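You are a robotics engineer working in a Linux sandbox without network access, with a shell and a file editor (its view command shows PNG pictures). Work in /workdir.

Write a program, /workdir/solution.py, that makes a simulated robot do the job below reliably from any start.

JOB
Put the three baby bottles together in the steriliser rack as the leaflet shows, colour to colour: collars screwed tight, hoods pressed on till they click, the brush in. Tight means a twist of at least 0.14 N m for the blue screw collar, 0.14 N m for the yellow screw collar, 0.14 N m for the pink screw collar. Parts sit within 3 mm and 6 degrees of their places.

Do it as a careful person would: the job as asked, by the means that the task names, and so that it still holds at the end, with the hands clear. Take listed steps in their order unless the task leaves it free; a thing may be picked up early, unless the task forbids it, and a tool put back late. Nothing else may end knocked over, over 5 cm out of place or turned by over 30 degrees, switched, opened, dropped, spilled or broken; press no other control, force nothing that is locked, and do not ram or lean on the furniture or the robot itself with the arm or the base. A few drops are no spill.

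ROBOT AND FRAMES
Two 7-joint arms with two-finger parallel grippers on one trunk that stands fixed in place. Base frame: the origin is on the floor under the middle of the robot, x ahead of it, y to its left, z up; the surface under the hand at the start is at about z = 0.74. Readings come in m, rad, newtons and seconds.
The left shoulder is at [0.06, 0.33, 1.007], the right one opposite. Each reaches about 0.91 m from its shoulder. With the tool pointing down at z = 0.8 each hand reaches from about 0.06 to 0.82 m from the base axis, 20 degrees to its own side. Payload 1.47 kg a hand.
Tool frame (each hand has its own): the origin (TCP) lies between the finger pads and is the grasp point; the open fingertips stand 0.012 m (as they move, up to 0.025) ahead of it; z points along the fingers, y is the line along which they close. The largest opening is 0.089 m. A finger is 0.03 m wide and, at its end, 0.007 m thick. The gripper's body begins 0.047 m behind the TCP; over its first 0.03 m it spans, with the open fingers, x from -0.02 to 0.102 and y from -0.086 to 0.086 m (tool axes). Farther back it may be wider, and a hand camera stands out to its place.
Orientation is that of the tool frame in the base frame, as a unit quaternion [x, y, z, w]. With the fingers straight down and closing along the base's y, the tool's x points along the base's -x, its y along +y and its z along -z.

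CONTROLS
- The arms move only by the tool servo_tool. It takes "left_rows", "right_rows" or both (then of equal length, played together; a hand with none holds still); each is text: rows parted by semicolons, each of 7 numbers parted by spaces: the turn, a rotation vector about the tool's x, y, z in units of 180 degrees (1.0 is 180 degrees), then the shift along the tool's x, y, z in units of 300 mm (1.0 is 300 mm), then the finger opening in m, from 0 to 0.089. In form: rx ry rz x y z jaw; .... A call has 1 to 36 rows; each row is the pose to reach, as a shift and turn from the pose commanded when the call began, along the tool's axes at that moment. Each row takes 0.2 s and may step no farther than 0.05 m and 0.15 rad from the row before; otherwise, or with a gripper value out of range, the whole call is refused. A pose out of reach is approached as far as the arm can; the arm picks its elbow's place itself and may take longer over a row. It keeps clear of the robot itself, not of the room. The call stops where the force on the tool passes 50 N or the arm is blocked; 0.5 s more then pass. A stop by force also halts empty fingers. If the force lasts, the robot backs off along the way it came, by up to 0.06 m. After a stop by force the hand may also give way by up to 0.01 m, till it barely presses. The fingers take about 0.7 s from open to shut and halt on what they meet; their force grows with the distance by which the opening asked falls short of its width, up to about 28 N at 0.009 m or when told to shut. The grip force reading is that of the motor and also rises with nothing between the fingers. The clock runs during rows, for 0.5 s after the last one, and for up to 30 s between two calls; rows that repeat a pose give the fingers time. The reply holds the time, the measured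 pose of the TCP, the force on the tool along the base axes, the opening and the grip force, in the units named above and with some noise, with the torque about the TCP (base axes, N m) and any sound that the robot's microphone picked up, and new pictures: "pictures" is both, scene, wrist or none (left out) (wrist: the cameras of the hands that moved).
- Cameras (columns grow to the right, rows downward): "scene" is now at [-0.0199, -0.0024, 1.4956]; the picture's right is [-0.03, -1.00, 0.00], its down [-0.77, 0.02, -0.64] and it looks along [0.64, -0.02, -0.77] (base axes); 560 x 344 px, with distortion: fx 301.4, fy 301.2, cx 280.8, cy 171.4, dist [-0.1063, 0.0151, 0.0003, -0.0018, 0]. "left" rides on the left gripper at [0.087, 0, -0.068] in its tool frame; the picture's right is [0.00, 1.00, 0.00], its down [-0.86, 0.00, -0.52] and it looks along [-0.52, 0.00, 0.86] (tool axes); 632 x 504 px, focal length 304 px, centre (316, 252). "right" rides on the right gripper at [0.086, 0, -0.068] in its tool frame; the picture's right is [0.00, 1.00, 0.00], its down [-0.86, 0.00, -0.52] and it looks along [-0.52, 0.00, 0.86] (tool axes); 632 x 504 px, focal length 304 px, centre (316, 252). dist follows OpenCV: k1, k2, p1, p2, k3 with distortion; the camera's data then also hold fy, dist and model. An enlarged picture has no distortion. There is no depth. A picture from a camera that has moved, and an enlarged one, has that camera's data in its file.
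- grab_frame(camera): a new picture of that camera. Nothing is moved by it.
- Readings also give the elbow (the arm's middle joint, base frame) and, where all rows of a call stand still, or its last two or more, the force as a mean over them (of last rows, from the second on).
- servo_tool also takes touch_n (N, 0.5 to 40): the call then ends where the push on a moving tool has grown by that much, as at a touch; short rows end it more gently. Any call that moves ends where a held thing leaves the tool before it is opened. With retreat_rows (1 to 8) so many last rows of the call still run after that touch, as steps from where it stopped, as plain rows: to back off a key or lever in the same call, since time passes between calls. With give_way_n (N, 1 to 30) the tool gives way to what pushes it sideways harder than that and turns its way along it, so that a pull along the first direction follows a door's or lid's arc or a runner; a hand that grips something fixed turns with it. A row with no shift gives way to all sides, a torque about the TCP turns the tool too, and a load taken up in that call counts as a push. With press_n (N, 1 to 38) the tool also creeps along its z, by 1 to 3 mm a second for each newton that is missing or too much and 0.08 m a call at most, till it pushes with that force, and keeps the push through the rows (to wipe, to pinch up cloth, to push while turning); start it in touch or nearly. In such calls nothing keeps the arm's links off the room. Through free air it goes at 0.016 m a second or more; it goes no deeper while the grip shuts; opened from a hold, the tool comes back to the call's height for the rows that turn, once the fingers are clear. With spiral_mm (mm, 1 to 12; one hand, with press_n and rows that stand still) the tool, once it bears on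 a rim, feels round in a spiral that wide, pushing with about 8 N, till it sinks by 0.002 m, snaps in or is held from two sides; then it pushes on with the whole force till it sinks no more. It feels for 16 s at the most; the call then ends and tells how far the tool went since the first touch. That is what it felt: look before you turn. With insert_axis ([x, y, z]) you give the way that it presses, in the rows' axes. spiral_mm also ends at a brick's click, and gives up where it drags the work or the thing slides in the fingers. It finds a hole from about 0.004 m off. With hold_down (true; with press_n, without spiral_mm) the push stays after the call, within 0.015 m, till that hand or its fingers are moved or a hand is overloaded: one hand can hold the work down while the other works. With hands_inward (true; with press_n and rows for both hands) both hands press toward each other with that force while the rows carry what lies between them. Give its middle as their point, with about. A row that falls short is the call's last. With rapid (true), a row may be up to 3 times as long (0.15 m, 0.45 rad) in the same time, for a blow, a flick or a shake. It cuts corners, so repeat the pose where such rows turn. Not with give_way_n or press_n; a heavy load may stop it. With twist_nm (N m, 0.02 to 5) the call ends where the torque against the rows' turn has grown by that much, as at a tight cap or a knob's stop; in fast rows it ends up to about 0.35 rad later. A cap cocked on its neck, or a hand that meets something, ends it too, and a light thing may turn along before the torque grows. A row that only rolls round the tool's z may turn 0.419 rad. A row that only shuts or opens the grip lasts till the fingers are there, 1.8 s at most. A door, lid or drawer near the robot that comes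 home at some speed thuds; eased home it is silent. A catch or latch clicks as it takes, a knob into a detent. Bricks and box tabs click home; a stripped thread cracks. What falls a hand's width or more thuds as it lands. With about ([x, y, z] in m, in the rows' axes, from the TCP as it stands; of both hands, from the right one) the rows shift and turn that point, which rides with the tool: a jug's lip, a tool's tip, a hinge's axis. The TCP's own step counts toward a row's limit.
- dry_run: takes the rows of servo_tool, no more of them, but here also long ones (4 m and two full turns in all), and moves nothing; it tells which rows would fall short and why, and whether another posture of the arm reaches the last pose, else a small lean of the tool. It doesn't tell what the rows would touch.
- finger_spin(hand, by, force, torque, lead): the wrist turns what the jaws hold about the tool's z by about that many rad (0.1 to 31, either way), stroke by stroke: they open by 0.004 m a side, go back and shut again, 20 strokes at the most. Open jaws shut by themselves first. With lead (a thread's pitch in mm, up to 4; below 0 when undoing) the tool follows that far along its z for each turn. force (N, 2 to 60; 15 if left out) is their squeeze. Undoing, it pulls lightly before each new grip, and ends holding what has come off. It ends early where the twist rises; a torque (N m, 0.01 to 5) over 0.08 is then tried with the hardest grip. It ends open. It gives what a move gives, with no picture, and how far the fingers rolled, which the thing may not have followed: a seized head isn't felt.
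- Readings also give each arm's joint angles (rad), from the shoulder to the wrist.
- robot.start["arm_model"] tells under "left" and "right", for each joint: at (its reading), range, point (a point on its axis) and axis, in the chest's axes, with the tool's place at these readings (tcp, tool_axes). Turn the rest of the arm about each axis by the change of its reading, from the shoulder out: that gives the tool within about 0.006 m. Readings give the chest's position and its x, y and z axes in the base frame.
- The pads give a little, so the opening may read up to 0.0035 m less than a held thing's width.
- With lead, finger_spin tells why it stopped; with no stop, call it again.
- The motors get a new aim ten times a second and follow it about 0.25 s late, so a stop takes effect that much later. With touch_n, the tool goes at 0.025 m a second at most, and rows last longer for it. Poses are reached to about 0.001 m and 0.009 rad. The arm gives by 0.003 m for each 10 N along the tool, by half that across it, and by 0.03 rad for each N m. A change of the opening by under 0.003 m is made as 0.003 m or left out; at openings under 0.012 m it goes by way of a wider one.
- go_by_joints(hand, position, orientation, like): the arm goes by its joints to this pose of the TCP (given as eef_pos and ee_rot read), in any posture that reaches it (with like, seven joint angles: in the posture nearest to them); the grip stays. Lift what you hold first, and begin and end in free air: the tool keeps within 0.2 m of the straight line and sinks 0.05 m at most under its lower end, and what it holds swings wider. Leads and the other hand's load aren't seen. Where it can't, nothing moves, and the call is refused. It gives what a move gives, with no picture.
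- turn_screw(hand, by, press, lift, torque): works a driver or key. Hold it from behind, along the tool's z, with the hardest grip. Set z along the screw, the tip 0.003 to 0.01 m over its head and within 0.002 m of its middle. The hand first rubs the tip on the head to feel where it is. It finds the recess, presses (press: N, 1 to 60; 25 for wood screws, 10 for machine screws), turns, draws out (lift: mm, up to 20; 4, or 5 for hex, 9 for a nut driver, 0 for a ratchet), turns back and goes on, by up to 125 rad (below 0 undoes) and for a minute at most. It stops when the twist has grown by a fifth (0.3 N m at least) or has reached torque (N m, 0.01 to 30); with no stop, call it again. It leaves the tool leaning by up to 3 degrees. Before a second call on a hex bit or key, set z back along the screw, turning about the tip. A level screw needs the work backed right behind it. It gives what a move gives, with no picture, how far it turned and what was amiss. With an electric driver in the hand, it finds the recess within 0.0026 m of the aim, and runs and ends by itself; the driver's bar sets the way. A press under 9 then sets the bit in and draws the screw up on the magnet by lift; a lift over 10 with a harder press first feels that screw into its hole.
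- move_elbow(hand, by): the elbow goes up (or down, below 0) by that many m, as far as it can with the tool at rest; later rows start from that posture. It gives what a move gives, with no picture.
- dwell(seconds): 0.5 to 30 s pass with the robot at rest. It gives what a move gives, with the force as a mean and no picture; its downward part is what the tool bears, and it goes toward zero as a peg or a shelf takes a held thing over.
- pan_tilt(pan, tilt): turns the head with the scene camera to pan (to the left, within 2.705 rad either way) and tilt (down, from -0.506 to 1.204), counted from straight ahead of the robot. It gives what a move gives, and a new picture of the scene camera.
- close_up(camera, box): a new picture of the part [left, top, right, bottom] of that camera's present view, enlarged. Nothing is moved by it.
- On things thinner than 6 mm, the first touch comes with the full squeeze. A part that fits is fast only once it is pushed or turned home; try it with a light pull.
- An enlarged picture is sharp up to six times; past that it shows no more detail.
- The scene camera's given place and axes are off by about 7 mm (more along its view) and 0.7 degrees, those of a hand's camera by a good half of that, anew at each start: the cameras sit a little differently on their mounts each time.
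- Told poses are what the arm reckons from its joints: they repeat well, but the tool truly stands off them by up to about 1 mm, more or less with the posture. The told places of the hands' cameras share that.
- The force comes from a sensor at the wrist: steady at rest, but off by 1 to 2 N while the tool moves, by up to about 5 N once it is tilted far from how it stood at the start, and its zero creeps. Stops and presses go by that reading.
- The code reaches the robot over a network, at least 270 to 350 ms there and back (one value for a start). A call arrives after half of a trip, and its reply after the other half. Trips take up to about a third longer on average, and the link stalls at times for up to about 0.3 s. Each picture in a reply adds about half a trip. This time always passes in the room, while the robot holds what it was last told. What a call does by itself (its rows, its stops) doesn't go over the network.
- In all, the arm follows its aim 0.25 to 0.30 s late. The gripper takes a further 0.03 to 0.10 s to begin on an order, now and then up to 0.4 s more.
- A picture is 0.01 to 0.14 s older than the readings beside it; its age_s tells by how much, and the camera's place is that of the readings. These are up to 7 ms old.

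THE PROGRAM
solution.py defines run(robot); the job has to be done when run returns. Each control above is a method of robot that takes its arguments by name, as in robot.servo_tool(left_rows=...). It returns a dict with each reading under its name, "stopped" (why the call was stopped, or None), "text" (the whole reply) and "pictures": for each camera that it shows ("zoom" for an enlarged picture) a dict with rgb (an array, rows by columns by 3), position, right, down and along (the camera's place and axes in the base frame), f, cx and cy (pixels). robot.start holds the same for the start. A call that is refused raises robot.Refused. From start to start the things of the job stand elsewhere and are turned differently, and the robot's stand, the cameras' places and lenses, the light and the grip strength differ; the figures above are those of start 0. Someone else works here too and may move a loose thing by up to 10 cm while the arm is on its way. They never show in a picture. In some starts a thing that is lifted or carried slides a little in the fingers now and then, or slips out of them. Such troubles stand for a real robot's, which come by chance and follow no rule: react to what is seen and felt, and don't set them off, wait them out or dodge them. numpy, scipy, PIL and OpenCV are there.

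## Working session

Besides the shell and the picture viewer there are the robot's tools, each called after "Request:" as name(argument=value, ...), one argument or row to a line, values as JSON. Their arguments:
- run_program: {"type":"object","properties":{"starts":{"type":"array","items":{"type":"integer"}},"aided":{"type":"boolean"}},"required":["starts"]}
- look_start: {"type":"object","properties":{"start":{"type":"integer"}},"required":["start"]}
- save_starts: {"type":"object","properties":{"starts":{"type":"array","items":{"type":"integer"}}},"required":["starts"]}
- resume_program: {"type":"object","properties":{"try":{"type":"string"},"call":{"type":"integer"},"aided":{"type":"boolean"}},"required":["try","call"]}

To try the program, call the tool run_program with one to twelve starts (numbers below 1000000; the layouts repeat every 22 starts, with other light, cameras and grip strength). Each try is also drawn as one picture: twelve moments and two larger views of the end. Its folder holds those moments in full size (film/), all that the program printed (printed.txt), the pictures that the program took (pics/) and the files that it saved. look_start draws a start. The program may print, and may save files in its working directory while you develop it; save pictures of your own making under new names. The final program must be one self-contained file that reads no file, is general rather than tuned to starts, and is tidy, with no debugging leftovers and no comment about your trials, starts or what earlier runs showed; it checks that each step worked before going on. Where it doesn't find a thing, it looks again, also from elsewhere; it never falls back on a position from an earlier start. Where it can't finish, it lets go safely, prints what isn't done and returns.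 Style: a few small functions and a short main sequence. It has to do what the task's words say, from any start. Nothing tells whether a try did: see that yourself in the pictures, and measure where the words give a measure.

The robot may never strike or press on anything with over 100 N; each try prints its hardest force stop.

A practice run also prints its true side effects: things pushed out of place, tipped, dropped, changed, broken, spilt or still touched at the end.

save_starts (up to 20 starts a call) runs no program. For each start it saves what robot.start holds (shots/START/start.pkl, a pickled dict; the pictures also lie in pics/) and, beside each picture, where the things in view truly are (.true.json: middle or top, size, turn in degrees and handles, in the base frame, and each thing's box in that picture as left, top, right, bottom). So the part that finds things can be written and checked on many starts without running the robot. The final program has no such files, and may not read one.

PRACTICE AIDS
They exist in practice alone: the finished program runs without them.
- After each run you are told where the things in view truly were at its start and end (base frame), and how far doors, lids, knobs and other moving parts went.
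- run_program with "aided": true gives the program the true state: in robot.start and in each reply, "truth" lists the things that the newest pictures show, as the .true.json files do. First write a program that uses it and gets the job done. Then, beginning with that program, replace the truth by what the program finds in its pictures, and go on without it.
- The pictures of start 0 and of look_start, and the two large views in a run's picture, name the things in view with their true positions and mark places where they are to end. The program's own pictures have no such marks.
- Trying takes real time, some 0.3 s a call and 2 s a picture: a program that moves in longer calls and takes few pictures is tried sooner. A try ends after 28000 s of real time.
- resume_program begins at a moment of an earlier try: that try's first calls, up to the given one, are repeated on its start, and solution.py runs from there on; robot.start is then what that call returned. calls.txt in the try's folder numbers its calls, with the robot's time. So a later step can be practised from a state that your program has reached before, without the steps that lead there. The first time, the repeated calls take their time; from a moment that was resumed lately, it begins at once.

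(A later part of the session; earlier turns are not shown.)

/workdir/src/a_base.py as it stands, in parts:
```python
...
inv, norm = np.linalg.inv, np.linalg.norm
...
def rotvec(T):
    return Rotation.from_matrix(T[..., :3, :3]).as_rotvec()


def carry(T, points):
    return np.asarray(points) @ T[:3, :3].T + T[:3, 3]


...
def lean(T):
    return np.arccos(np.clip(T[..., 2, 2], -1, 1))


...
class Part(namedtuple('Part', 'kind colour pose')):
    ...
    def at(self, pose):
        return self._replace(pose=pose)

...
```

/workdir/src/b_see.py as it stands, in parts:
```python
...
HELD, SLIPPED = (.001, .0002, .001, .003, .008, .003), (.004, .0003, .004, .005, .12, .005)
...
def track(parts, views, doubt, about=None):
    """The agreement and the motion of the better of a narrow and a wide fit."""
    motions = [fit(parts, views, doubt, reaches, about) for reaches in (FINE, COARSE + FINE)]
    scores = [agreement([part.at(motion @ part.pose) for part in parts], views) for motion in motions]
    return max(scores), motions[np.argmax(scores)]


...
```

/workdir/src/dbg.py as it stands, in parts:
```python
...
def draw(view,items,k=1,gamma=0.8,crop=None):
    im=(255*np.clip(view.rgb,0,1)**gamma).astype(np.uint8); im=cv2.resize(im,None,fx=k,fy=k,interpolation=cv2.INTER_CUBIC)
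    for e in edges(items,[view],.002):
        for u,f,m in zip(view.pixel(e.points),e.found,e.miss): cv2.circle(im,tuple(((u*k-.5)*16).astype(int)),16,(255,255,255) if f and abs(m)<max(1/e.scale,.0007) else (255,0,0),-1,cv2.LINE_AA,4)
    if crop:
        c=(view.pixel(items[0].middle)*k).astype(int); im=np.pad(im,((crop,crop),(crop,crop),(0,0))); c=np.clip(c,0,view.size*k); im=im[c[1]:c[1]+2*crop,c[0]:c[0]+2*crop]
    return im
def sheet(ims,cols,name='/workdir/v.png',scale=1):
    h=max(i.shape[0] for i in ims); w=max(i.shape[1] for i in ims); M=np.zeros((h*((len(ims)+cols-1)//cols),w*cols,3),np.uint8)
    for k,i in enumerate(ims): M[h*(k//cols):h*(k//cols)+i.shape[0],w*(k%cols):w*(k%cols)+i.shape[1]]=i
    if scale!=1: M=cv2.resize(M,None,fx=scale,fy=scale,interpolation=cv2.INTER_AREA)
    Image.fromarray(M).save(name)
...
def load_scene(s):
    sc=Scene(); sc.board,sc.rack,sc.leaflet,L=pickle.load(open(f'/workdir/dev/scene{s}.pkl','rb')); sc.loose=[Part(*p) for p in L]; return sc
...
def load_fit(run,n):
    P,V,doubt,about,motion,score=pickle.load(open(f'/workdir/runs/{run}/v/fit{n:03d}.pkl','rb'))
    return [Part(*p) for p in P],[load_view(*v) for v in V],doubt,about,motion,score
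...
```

```bash
cd /workdir; grep -n "held teat" runs/029_start2/trace.txt runs/029_start7/trace.txt | sed -E 's/ +/ /g; s/runs.029_//' | cut -c1-140
```

```text
start2/trace.txt:252: fit82 held teat n=1 was=0.46 score=0.47 d=[-0.2 0.2 -0.3] rot=0.1 err=[-0.6 -0. -0.2] tilt 0.1/1
start2/trace.txt:253: fit83 held teat n=1 was=0.46 score=0.62 d=[-2.5 1.1 -2.9] rot=5.5 err=[-2.9 0.8 -2.8] tilt 5.5/1
start2/trace.txt:256: fit84 held teat n=1 was=0.64 score=0.68 d=[0. 0. 0.2] rot=0.0 err=[-2.6 1.8 -2.8] tilt 0.1/6
start2/trace.txt:257: fit85 held teat n=1 was=0.64 score=0.69 d=[0. 0. 0.2] rot=0.3 err=[-2.6 1.8 -2.8] tilt 0.2/6
start2/trace.txt:260: fit87 held teat n=1 was=0.60 score=0.62 d=[ 0.3 -0.1 0.1] rot=0.1 err=[-1.9 1.3 -2.4] tilt 0.1/6
start2/trace.txt:261: fit88 held teat n=1 was=0.60 score=0.62 d=[ 0.3 -0. 0.1] rot=0.6 err=[-1.9 1.4 -2.4] tilt 0.5/6
start2/trace.txt:312: fit95 held teat n=1 was=0.36 score=0.48 d=[-1.9 -2.2 -4.6] rot=2.5 err=[-1.1 -1. -2. ] tilt 20.3/25
start2/trace.txt:313: fit96 held teat n=1 was=0.36 score=0.48 d=[-1.9 -2.2 -4.6] rot=2.5 err=[-1.1 -1. -2. ] tilt 20.3/25
start2/trace.txt:316: fit97 held teat n=1 was=0.65 score=0.67 d=[-0.4 0.1 -0.4] rot=0.1 err=[-2.6 1.2 -2.6] tilt 0.3/5
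start2/trace.txt:317: fit98 held teat n=1 was=0.65 score=0.65 d=[-0.9 0.4 -0.9] rot=1.2 err=[-3.1 1.5 -3.1] tilt 1.2/5
start2/trace.txt:320: fit100 held teat n=1 was=0.49 score=0.49 d=[-0.2 -0. -0.4] rot=0.0 err=[-2.6 1.4 -3.3] tilt 0.4/4
start2/trace.txt:321: fit101 held teat n=1 was=0.49 score=0.53 d=[-1.4 0.8 -2.1] rot=1.5 err=[-3.8 2.2 -5. ] tilt 1.6/4
start2/trace.txt:338: fit106 held teat n=1 was=0.57 score=0.61 d=[-0.4 -0. -0.4] rot=0.0 err=[-0.6 -0.2 -0.9] tilt 0.1/0
start2/trace.txt:339: fit107 held teat n=1 was=0.57 score=0.67 d=[-2. -0.2 -1.8] rot=4.9 err=[-2.2 -0.4 -2.3] tilt 5.0/0
start2/trace.txt:342: fit108 held teat n=1 was=0.55 score=0.56 d=[-0.4 -0.1 -0.8] rot=0.1 err=[-0.9 -0.3 -0.7] tilt 0.2/0
start2/trace.txt:343: fit109 held teat n=1 was=0.55 score=0.62 d=[-1.2 -0.4 -1. ] rot=4.4 err=[-1.7 -0.6 -0.9] tilt 4.4/0
start2/trace.txt:346: fit111 held teat n=1 was=0.51 score=0.50 d=[-0.1 -0. -0.1] rot=0.0 err=[-1. -0.4 -1.6] tilt 0.2/0
start2/trace.txt:347: fit112 held teat n=1 was=0.51 score=0.60 d=[-0.7 -0.2 -0.1] rot=4.9 err=[-1.6 -0.6 -1.5] tilt 4.8/0
start7/trace.txt:224: fit80 held teat n=1 was=0.49 score=0.52 d=[ 0.6 -0. 0.1] rot=0.2 err=[0.1 0.4 0.8] tilt 0.1/0
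start7/trace.txt:225: fit81 held teat n=1 was=0.49 score=0.52 d=[-0.7 -0.1 -1.3] rot=3.6 err=[-1.3 0.2 -0.6] tilt 3.5/0
start7/trace.txt:228: fit82 held teat n=1 was=0.58 score=0.58 d=[ 0.1 -0. 0. ] rot=0.1 err=[-0.7 -0.3 0.1] tilt 0.3/0
start7/trace.txt:229: fit83 held teat n=1 was=0.58 score=0.62 d=[-1.7 0.7 -2.1] rot=4.7 err=[-2.5 0.4 -2. ] tilt 4.9/0
start7/trace.txt:232: fit85 held teat n=1 was=0.55 score=0.53 d=[ 0.1 -0.1 0. ] rot=0.1 err=[-0.1 0.4 0. ] tilt 0.3/0
start7/trace.txt:233: fit86 held teat n=1 was=0.55 score=0.59 d=[-1.9 0.7 -2.4] rot=5.4 err=[-2.1 1.2 -2.4] tilt 5.7/0
start7/trace.txt:249: fit91 held teat n=1 was=0.38 score=0.67 d=[-3.2 -1.4 -4.9] rot=6.2 err=[-2.4 -2.2 -2.1] tilt 5.7/0
start7/trace.txt:250: fit92 held teat n=1 was=0.38 score=0.67 d=[-3.2 -1.4 -4.9] rot=6.2 err=[-2.4 -2.2 -2.1] tilt 5.7/0
start7/trace.txt:253: fit93 held teat n=1 was=0.69 score=0.69 d=[0.1 0.2 0.1] rot=0.0 err=[-2.5 0.5 -1.8] tilt 0.2/6
start7/trace.txt:254: fit94 held teat n=1 was=0.69 score=0.70 d=[-0.1 0.3 -0.1] rot=0.8 err=[-2.7 0.6 -1.9] tilt 0.6/6
start7/trace.txt:257: fit96 held teat n=1 was=0.69 score=0.69 d=[0.2 0. 0.1] rot=0.1 err=[-2.2 0.9 -1.7] tilt 0.2/6
start7/trace.txt:258: fit97 held teat n=1 was=0.69 score=0.69 d=[0.1 0.1 0. ] rot=0.6 err=[-2.3 1. -1.8] tilt 0.3/6
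start7/trace.txt:274: fit102 held teat n=1 was=0.44 score=0.46 d=[-0. -0.4 -0.6] rot=0.1 err=[ 0.2 -1.4 -1.1] tilt 0.1/0
start7/trace.txt:275: fit103 held teat n=1 was=0.44 score=0.53 d=[ 0.1 -1.2 -2.4] rot=2.5 err=[ 0.3 -2.3 -2.9] tilt 2.5/0
start7/trace.txt:278: fit104 held teat n=1 was=0.53 score=0.54 d=[-0.2 -0.1 -0.1] rot=0.0 err=[-1.2 -0.4 -0.3] tilt 0.1/0
start7/trace.txt:279: fit105 held teat n=1 was=0.53 score=0.64 d=[-2. -0.6 -1.8] rot=6.5 err=[-2.9 -0.9 -2. ] tilt 6.6/0
start7/trace.txt:282: fit107 held teat n=1 was=0.49 score=0.48 d=[ 0.2 -0. -0.2] rot=0.0 err=[-0.7 -1. -1.2] tilt 0.1/0
start7/trace.txt:283: fit108 held teat n=1 was=0.49 score=0.56 d=[-1.4 -0.3 -1.4] rot=6.8 err=[-2.3 -1.3 -2.5] tilt 6.8/0
```

```bash
cd /workdir; src/py <<'E'
ims=[]
for run,n in (('029_start2',82),('029_start2',108),('029_start7',82),('029_start7',104)):
    P,V,doubt,about,motion,score=load_fit(run,n)
    v=V[-1]; p=P[0]
    ims.append(draw(v,[p.at(motion@p.pose)],k=3,gamma=.5,crop=200))
for run,n in (('029_start2',82),('029_start2',108),('029_start7',82),('029_start7',104)):
    P,V,doubt,about,motion,score=load_fit(run,n)
    v=V[-1]; p=P[0]
    v.rgb=v.rgb*(.4+.6*(v.masks['orange'][...,None]>0))
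    ims.append(draw(v,[p.at(motion@p.pose)],k=3,gamma=.5,crop=200))
sheet(ims,4)
E
```

```text
(no output)
```

View /workdir/v.png

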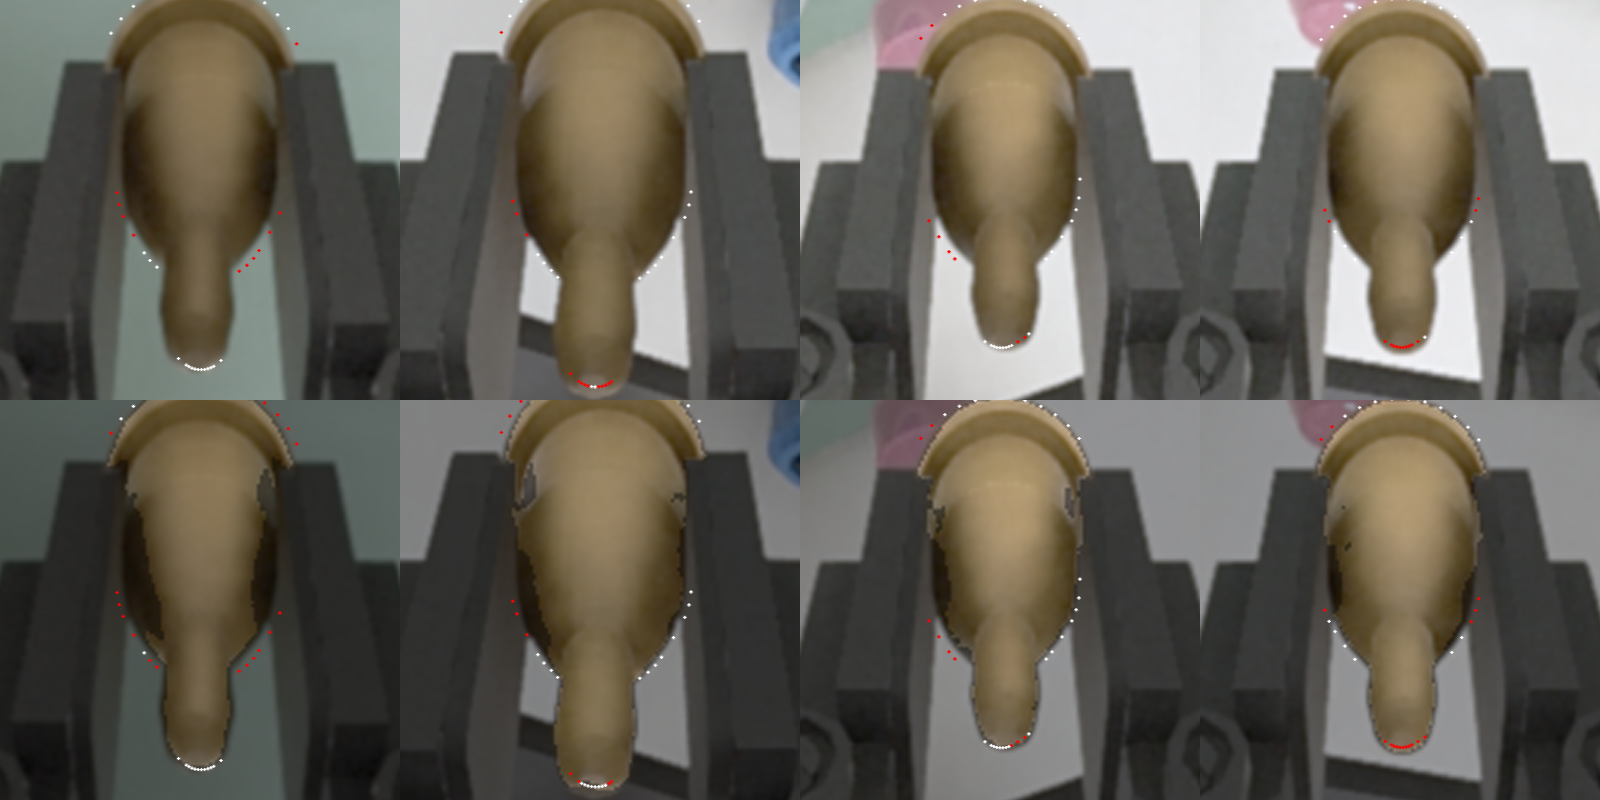

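```bash
cd /workdir; src/py <<'E'
import copy
for run,n in (('029_start2',82),('029_start2',106),('029_start2',108),('029_start2',111),('029_start7',80),('029_start7',82),('029_start7',85),('029_start7',102),('029_start7',104),('029_start7',107)):
    P,V,doubt,about,motion,score=load_fit(run,n)
    v=V[-1]; p=P[0]
    w=pickle.load(open(pickle.load(open(f'/workdir/runs/{run}/v/fit{n:03d}.pkl','rb'))[1][0][0],'rb'))[2]
    B=v.screens[0][1].copy(); B[2,0,1]=w/2; B[6,1,1]=-w/2; v.screens=[(v.tool,B)]
    local=inv(v.tool)@p.pose; s0=np.linalg.det(local[:3,:3]); base=np.diag([1,1/s0,1,1])@local
    t=min((t for t in v.truth if t['name'].endswith('teat')),key=lambda t:norm(p.middle-t['centre']))
    out=[]
    for s in (.66,.7,.73,.76,.79):
        q=p.at(v.tool@np.diag([1,s,1,1])@base)
        a=track([q],[v],HELD,v.tool); b=track([q],[v],SLIPPED,v.tool); r=q.at(b[1]@q.pose)
        out.append(f'{a[0]:.2f}/{b[0]:.2f} {norm(r.middle-t["centre"])*1000:.1f}mm {np.degrees(lean(r.pose)):.0f}d')
    print(run[4:],n,f'w={w} s0={s0:.2f}',' | '.join(out))
E
```

```text
start2 82 w=0.0208 s0=0.75 0.61/0.64 0.4mm 1d | 0.59/0.62 1.6mm 3d | 0.57/0.65 3.1mm 4d | 0.54/0.67 4.4mm 6d | 0.48/0.61 5.1mm 7d
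start2 106 w=0.0208 s0=0.75 0.69/0.70 1.5mm 0d | 0.72/0.73 0.7mm 2d | 0.70/0.75 2.3mm 4d | 0.66/0.71 3.2mm 5d | 0.57/0.66 4.2mm 6d
start2 108 w=0.0208 s0=0.75 0.64/0.67 2.6mm 0d | 0.68/0.69 0.6mm 1d | 0.65/0.69 1.2mm 3d | 0.63/0.67 2.1mm 4d | 0.56/0.63 3.1mm 6d
start2 111 w=0.0208 s0=0.75 0.63/0.65 1.5mm 0d | 0.65/0.68 0.3mm 2d | 0.61/0.68 1.5mm 4d | 0.59/0.63 2.4mm 5d | 0.55/0.60 3.6mm 6d
start7 80 w=0.0209 s0=0.76 0.59/0.61 2.8mm 1d | 0.59/0.63 0.6mm 2d | 0.57/0.62 1.6mm 4d | 0.52/0.62 3.0mm 6d | 0.49/0.55 3.3mm 5d
start7 82 w=0.0209 s0=0.76 0.67/0.70 2.9mm 1d | 0.69/0.73 1.3mm 2d | 0.66/0.72 2.4mm 4d | 0.62/0.71 4.0mm 6d | 0.55/0.68 5.2mm 7d
start7 85 w=0.0209 s0=0.76 0.63/0.67 2.3mm 0d | 0.64/0.69 0.3mm 2d | 0.63/0.70 2.0mm 4d | 0.59/0.69 3.8mm 6d | 0.54/0.64 4.7mm 7d
start7 102 w=0.0209 s0=0.76 0.58/0.64 0.8mm 3d | 0.57/0.61 2.7mm 4d | 0.55/0.59 3.6mm 1d | 0.56/0.62 4.5mm 1d | 0.50/0.61 5.5mm 1d
start7 104 w=0.0209 s0=0.76 0.67/0.69 2.2mm 1d | 0.68/0.72 1.1mm 3d | 0.65/0.73 2.4mm 5d | 0.64/0.73 3.8mm 7d | 0.59/0.71 5.0mm 8d
start7 107 w=0.0209 s0=0.76 0.59/0.64 1.5mm 2d | 0.61/0.64 0.9mm 3d | 0.55/0.60 1.9mm 4d | 0.59/0.66 3.5mm 6d | 0.55/0.67 5.2mm 8d
```

```bash
cd /workdir; ./tr 029_start7 540 560 330; grep -n "go_by" runs/029_start7/trace.txt runs/029_start2/trace.txt | cut -c1-260
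```

```text
#540 t=1178.2 {r16} p=[0.2806,-0.3807,1.0604] F=[0.2,0.3,-0.2] M=[-0.05,0.01,0.01] w=0.0623 g=0.1 q=[0.03,-0.9,-0.15,2.46,-0.12,1.57,-0.07] 
#541 t=1179.5 {l1} p=[0.528,0.0042,0.8239] F=[-0.6,-0.6,-0.3] M=[0.04,-0.12,0.07] w=0.0648 g=0.0 q=[0.65,0.57,0.32,2.03,-1.64,1.21,-0.66] 
#542 t=1181.7 {pic,l7} p=[0.4596,-0.0234,0.8973] F=[-0.5,-0.6,-0.6] M=[0.06,-0.15,0.08] w=0.0648 g=0.0 q=[0.72,0.37,0.42,2.1,-1.44,1.31,-0.76] 
#543 t=1188.2 {l27} p=[0.2801,0.3802,1.0596] F=[-0.3,-0.5,-0.3] M=[0.09,-0.06,0.0] w=0.0648 g=0.1 q=[0.17,-0.92,-0.24,2.46,-0.18,1.59,0.02] 
#544 t=1192.5 {pic,l15,r15} p=[0.5698,0.1894,1.0796] F=[-0.1,-0.6,-0.4] M=[0.1,-0.03,0.0] w=0.0889 g=0.3 q=[0.52,0.19,-0.29,1.5,0.05,1.46,-1.34] p=[0.5701,-0.1904,1.08] F=[0.2,0.2,-0.3] M=[-0.05,0.01,0.01] w=0.0886 g=0.0 q=[0.39,0.18,-0.14,1.49,0.02,1.47,-1.32] 
#545 t=1196.9 {pic,l16,r16} p=[0.6403,0.3998,1.0506] F=[-0.5,-0.4,-0.3] M=[0.05,-0.11,0.04] w=0.0889 g=0.1 q=[0.33,0.0,-0.47,2.0,0.13,0.62,-0.22] p=[0.5993,-0.1094,1.0505] F=[0.9,1.4,-1.2] M=[-0.15,-0.02,-0.1] w=0.0886 g=0.2 q=[0.56,0.02,-0.11,1.96,-0.34,0.71,0.65] 
#546 t=1200.1 {pic,l9,r9} p=[0.6202,0.1293,1.0502] F=[-0.4,-0.4,-0.4] M=[0.05,-0.11,0.05] w=0.0889 g=0.0 q=[0.56,0.05,-0.17,1.93,-0.29,0.69,0.57] p=[0.6508,-0.3902,1.05] F=[1.2,1.4,-1.3] M=[-0.18,0.0,-0.1] w=0.0886 g=0.0 q=[0.26,0.03,-0.38,1.97,0.12,0.62,-0.2] 
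#547 t=1202.9 {pic,l8,r8} p=[0.4804,0.31,1.05] F=[-0.1,-0.3,-0.5] M=[0.06,-0.04,0.02] w=0.0889 g=0.0 q=[0.55,-0.38,-0.43,2.19,-0.2,1.13,0.21] p=[0.4812,-0.2901,1.05] F=[0.3,0.6,-0.4] M=[-0.08,0.0,-0.01] w=0.0886 g=0.0 q=[0.37,-0.34,-0.23,2.18,-0.11,1.12,0.19] 
    == screwing blue #547 t=1202.9 real=1632
#548 t=1216.2 {l10} p=[0.2806,0.3799,1.06] F=[-0.3,-0.4,-0.2] M=[0.08,-0.05,0.0] w=0.0889 g=0.1 q=[0.37,-0.96,-0.34,2.45,-0.28,1.62,0.15] 
#549 t=1222.1 {pic,r33} p=[0.4642,0.1732,1.127] F=[0.9,2.8,-1.0] M=[-0.28,-0.04,-0.33] w=0.0644 g=0.0 q=[1.19,0.94,0.2,0.5,-1.18,1.94,-1.31] right hand out of reach,approached as far as the arm can: row 24 (row 24: the arm is stretched; short by 0.02 m and 0.087 rad)
#550 t=1223.6 {r2} p=[0.4634,0.1726,1.124] F=[1.0,2.9,-0.9] M=[-0.28,-0.02,-0.35] w=0.0644 g=0.1 q=[1.18,0.91,0.21,0.56,-1.17,1.93,-1.28] right hand out of reach,approached as far as the arm can: row 2 (row 2: the arm would meet the other arm; short by 0.003 m and 0.0 rad)
    TROUBLE the right arm finds no way
#551 t=1230.0 {r26} p=[0.2795,-0.3798,1.0614] F=[0.1,0.3,0.0] M=[-0.04,-0.01,0.01] w=0.0644 g=0.2 q=[0.32,-0.95,-0.31,2.45,-0.26,1.62,0.13] 
runs/029_start7/trace.txt:79:#32 t=124.2 real=87 go_by {'hand': 'left'} p=[0.4202, 0.3806, 1.1202] F=[-0.1, 0.0, 0.2] M=[-0.01, -0.02, 0.0] w=0.0648 g=0.2 q=[-0.13, -0.37, -0.0, 1.97, 0.0, 1.54, -0.14] 
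runs/029_start7/trace.txt:185:#82 t=297.7 real=206 go_by {'hand': 'left'} p=[0.5595, 0.466, 1.1199] F=[-0.3, 0.2, 0.1] M=[-0.04, -0.04, 0.0] w=0.0497 g=0.0 q=[-0.27, 0.17, 0.0, 1.39, 0.0, 1.59, -0.16] 
runs/029_start7/trace.txt:198:#90 t=320.7 real=219 go_by {'hand': 'left'} p=[0.4794, 0.1913, 1.1204] F=[-0.3, 0.2, -0.2] M=[-0.04, -0.08, 0.0] w=0.0385 g=28.0 q=[0.82, -0.26, 0.08, 2.5, 1.48, -0.95, -0.95] 
runs/029_start7/trace.txt:216:#99 t=352.4 real=242 go_by {'hand': 'left'} p=[0.5596, 0.3809, 1.1201] F=[-0.1, 0.3, -0.1] M=[-0.04, -0.02, 0.01] w=0.0392 g=0.1 q=[-0.0, 0.1, -0.1, 1.48, 0.01, 1.56, -0.11] 
runs/029_start2/trace.txt:303:#125 t=471.9 real=339 go_by {'hand': 'right'} p=[0.4204, -0.3796, 1.1202] F=[-0.1, 0.7, -0.6] M=[-0.09, -0.01, -0.01] w=0.0888 g=0.1 q=[-0.13, -0.37, -0.01, 1.97, 0.0, 1.54, -0.14] 
```

```bash
cd /workdir; ./tr 029_start7 4 17 260; ./tr 029_start7 29 44 260
```

```text
#4 t=15.5 {pic,l8,r8} p=[0.4605,0.3597,0.9997] F=[-0.1,0.2,0.0] M=[-0.04,-0.03,0.01] w=0.0889 g=0.1 q=[0.55,-0.46,-0.56,2.37,-0.28,1.01,0.15] p=[0.4602,-0.24,1.0008] F=[0.7,0.8,-0.3] M=[-0.1,0.08,-0.01] w=0.0889 g=0.1 q=[1.08,-0.48,-0.73,2.32,-0.44,1.06,0.58] 
    == brush socket #4 t=15.5 real=29
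#5 t=40.5 {r10} p=[0.2799,-0.3802,1.0604] F=[-0.1,0.0,-0.1] M=[0.01,-0.02,0.0] w=0.0889 g=0.1 q=[0.76,-1.12,-0.51,2.43,-0.46,1.75,0.43] 
#6 t=45.0 {pic,l16} p=[0.6582,-0.0383,0.9716] F=[0.0,0.2,0.0] M=[-0.05,0.0,0.0] w=0.0317 g=0.1 q=[0.68,0.64,-0.19,1.23,0.13,1.03,-0.05] 
#7 t=47.3 {l2} p=[0.7022,0.0341,0.9718] F=[-0.2,0.2,-0.1] M=[-0.04,-0.04,0.0] w=0.0317 g=0.0 q=[0.54,0.66,-0.18,1.19,0.17,1.05,-0.19] 
#8 t=52.1 {pic,l3,touch_n: 6} p=[0.7102,0.0328,0.8981] F=[-0.5,0.4,0.1] M=[-0.02,-0.07,0.02] w=0.0317 g=0.0 q=[0.53,0.74,-0.16,1.27,0.18,0.89,-0.21] 
#9 t=55.0 {l2,touch_n: 6} p=[0.7202,0.0243,0.8554] F=[-0.3,0.4,0.2] M=[-0.06,-0.04,0.0] w=0.0317 g=0.1 q=[0.52,0.84,-0.15,1.22,0.18,0.84,-0.2] 
#10 t=56.2 {l1} p=[0.72,0.0244,0.8549] F=[-0.3,0.3,0.1] M=[-0.06,-0.05,0.0] w=0.022 g=28.1 q=[0.53,0.83,-0.15,1.24,0.18,0.82,-0.2] 
#11 t=57.9 {pic,l4} p=[0.7199,0.0247,0.905] F=[-0.2,0.2,0.0] M=[-0.04,-0.02,0.0] w=0.022 g=28.4 q=[0.52,0.78,-0.16,1.17,0.17,0.94,-0.19] 
#12 t=61.1 {pic,l10} p=[0.5887,0.0623,0.9637] F=[-0.4,0.3,-0.1] M=[-0.05,-0.05,0.01] w=0.022 g=28.1 q=[0.67,0.24,-0.22,1.85,0.07,0.8,-0.1] 
#13 t=65.5 {pic,l3,touch_n: 6} p=[0.6007,0.0568,0.8899] F=[-0.3,0.2,-0.1] M=[-0.04,-0.04,0.01] w=0.022 g=27.8 q=[0.65,0.37,-0.19,1.88,0.11,0.63,-0.13] 
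#14 t=67.0 {l1,touch_n: 6} p=[0.6006,0.0558,0.8899] F=[-0.2,0.3,0.0] M=[-0.05,-0.02,0.0] w=0.022 g=27.5 q=[0.65,0.37,-0.19,1.88,0.11,0.64,-0.13] 
#15 t=71.8 {l18,touch_n: 6} p=[0.6005,0.0557,0.8628] F=[0.0,0.0,0.3] M=[-0.01,-0.06,0.01] w=0.022 g=27.9 q=[0.68,0.41,-0.22,1.91,0.11,0.56,-0.04] stopped in row 18 (left hand): the force on the tool changed by as much as was asked; the commanded pose now lies 
#16 t=73.1 {l1} p=[0.6006,0.0558,0.8626] F=[-0.2,0.1,0.1] M=[-0.02,-0.02,0.01] w=0.0317 g=0.1 q=[0.68,0.41,-0.22,1.91,0.11,0.56,-0.04] 
#17 t=75.3 {pic,l7} p=[0.5809,0.0642,0.9795] F=[0.0,0.1,-0.1] M=[-0.02,0.0,0.0] w=0.0317 g=0.0 q=[0.7,0.19,-0.24,1.86,0.03,0.83,0.02] 
    == bottle yellow #17 t=75.3 real=57
#29 t=113.4 {pic,l7} p=[0.525,0.1181,0.9568] F=[0.0,0.1,0.0] M=[-0.03,0.0,0.0] w=0.0648 g=0.0 q=[0.55,-0.02,-0.14,2.17,0.09,0.74,-0.31] 
    == bottle pink #29 t=113.4 real=82
#30 t=119.2 {l13} p=[0.2759,0.3768,1.0603] F=[0.0,0.0,0.1] M=[-0.01,0.0,-0.01] w=0.0648 g=0.0 q=[0.17,-0.93,-0.22,2.47,-0.18,1.6,0.05] 
#31 t=121.9 {l5} p=[0.4198,0.377,1.1202] F=[0.0,0.2,0.1] M=[-0.03,-0.01,0.0] w=0.0648 g=0.1 q=[0.24,-0.39,-0.28,1.96,-0.1,1.56,-0.01] 
#32 t=124.2 real=87 go_by {hand: left} p=[0.4202,0.3806,1.1202] F=[-0.1,0.0,0.2] M=[-0.01,-0.02,0.0] w=0.0648 g=0.2 q=[-0.13,-0.37,-0.0,1.97,0.0,1.54,-0.14] 
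#33 t=126.2 {l6} p=[0.2794,0.3798,1.0598] F=[-0.1,0.3,0.2] M=[-0.05,-0.01,-0.01] w=0.0648 g=0.0 q=[-0.15,-0.89,-0.04,2.47,-0.03,1.56,-0.18] 
#34 t=130.5 {pic,r16} p=[0.6965,-0.2454,0.9518] F=[-0.2,-0.2,0.0] M=[0.02,-0.04,0.0] w=0.0648 g=0.1 q=[0.57,0.74,-0.72,1.19,0.47,1.37,-0.36] 
#35 t=134.8 {pic,r3,touch_n: 6} p=[0.6969,-0.2453,0.8771] F=[0.0,0.0,-0.1] M=[-0.01,-0.01,0.0] w=0.0648 g=0.0 q=[0.6,0.8,-0.71,1.32,0.52,1.2,-0.4] 
#36 t=137.7 {r2,touch_n: 6} p=[0.6968,-0.2454,0.8314] F=[-0.1,0.3,0.0] M=[-0.05,-0.01,0.01] w=0.0648 g=0.1 q=[0.59,0.85,-0.67,1.37,0.54,1.11,-0.42] 
#37 t=139.5 {r1} p=[0.6971,-0.2456,0.8322] F=[0.1,0.0,0.0] M=[0.01,-0.01,0.01] w=0.0544 g=28.3 q=[0.59,0.84,-0.67,1.37,0.54,1.11,-0.42] 
#38 t=141.1 {pic,r4} p=[0.6973,-0.2458,0.8819] F=[0.1,-0.1,-0.6] M=[0.01,0.01,0.0] w=0.0544 g=28.2 q=[0.6,0.8,-0.72,1.32,0.52,1.22,-0.4] 
#39 t=145.0 {pic,r14} p=[0.5421,0.0084,0.9534] F=[-0.1,-0.3,-0.4] M=[0.03,-0.02,0.0] w=0.0544 g=28.3 q=[1.12,0.48,-0.64,1.53,0.3,1.22,-0.35] 
#40 t=149.4 {pic,r3,touch_n: 6} p=[0.5426,0.0094,0.8779] F=[-0.1,0.0,-0.4] M=[-0.01,-0.02,-0.01] w=0.0544 g=27.5 q=[1.09,0.56,-0.59,1.65,0.34,1.04,-0.38] 
#41 t=151.0 {r1,touch_n: 6} p=[0.5426,0.0094,0.8781] F=[0.1,-0.1,-0.4] M=[0.01,0.01,0.0] w=0.0544 g=28.0 q=[1.09,0.56,-0.59,1.65,0.34,1.04,-0.38] 
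#42 t=157.2 {r25,touch_n: 6} p=[0.5428,0.0092,0.8401] F=[-0.3,0.0,0.1] M=[0.05,-0.01,0.0] w=0.0544 g=27.7 q=[1.08,0.61,-0.57,1.68,0.39,0.96,-0.36] stopped in row 25 (right hand): the force on the tool changed by as much as was asked; the commanded pose now lie
#43 t=158.4 {r1} p=[0.5429,0.0091,0.8401] F=[-0.1,-0.1,0.1] M=[0.02,-0.03,0.0] w=0.0644 g=0.0 q=[1.08,0.61,-0.57,1.68,0.39,0.96,-0.36] 
#44 t=160.7 {pic,r7} p=[0.5424,0.0086,0.96] F=[0.0,-0.2,-0.2] M=[0.02,0.02,0.01] w=0.0644 g=0.0 q=[1.08,0.47,-0.6,1.52,0.28,1.23,-0.29] 
    == bottle blue #44 t=160.7 real=111
```

```bash
cd /workdir; src/py <<'E'
for s in SURVEYS:
    sc=load_scene(s); P=np.array([carry(inv(sc.board),p.middle) for p in sc.loose])
    print(s,'board',sc.board[:2,3],f'{np.degrees(rotvec(sc.board)[2]):.1f}','rack',sc.rack[:2,3],f'{np.degrees(rotvec(sc.rack)[2]):.1f}','x',P[:,0].min().round(3),P[:,0].max().round(3),'y',P[:,1].min().round(3),P[:,1].max().round(3), [ (p.name,round(np.degrees(lean(p.pose)))) for p in sc.loose if lean(p.pose)>.1 and p.kind!='vent'])
E
```

```text
0 board [0.618 0.054] 0.0 rack [0.543  0.0536] 0.6 x -0.17 0.163 y -0.495 0.42 [('blue bottle', 90), ('pink collar', 23), ('yellow collar', 20), ('pink hood', 8)]
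1 board [0.618 0.052] 0.0 rack [0.5431 0.0529] 0.0 x -0.204 0.205 y -0.399 0.382 [('teat', 109), ('yellow collar', 18), ('teat', 29)]
2 board [0.616 0.004] 0.0 rack [0.5426 0.0036] 0.0 x -0.177 0.173 y -0.373 0.406 [('teat', 23), ('blue collar', 21), ('pink hood', 30), ('pink collar', 18), ('yellow hood', 18)]
3 board [0.618 0.054] 0.0 rack [0.5433 0.0539] 0.2 x -0.174 0.133 y -0.387 0.389 [('teat', 28), ('blue collar', 25)]
5 board [ 0.618 -0.046] 0.0 rack [ 0.5427 -0.0458] 0.2 x -0.179 0.202 y -0.356 0.398 [('teat', 22), ('pink collar', 20), ('yellow collar', 22), ('yellow hood', 6), ('pink hood', 7)]
10 board [0.618 0.054] 0.0 rack [0.542  0.0522] -0.2 x -0.176 0.254 y -0.375 0.392 [('teat', 27), ('pink bottle', 90)]
12 board [ 0.618 -0.046] 0.0 rack [ 0.5436 -0.0462] 0.1 x -0.174 0.135 y -0.395 0.441 [('teat', 110), ('yellow collar', 19), ('pink collar', 25), ('yellow hood', 27)]
13 board [0.618 0.004] 0.0 rack [0.5437 0.0035] 0.1 x -0.174 0.242 y -0.304 0.373 [('pink bottle', 90), ('teat', 37), ('blue collar', 20), ('blue hood', 22)]
15 board [0.618 0.152] 0.0 rack [0.5427 0.1527] 0.1 x -0.174 0.153 y -0.415 0.418 [('yellow collar', 17), ('teat', 23), ('pink collar', 20), ('yellow hood', 20), ('blue hood', 28)]
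18 board [0.618 0.154] 0.0 rack [0.5433 0.1534] -0.1 x -0.256 0.18 y -0.386 0.415 [('yellow bottle', 90)]
19 board [0.618 0.054] 0.0 rack [0.5435 0.0535] -0.1 x -0.24 0.196 y -0.361 0.448 [('teat', 36), ('pink collar', 19), ('blue hood', 180)]
21 board [ 0.618 -0.044] 0.0 rack [ 0.5431 -0.0465] 0.1 x -0.193 0.156 y -0.389 0.402 [('teat', 27)]
```

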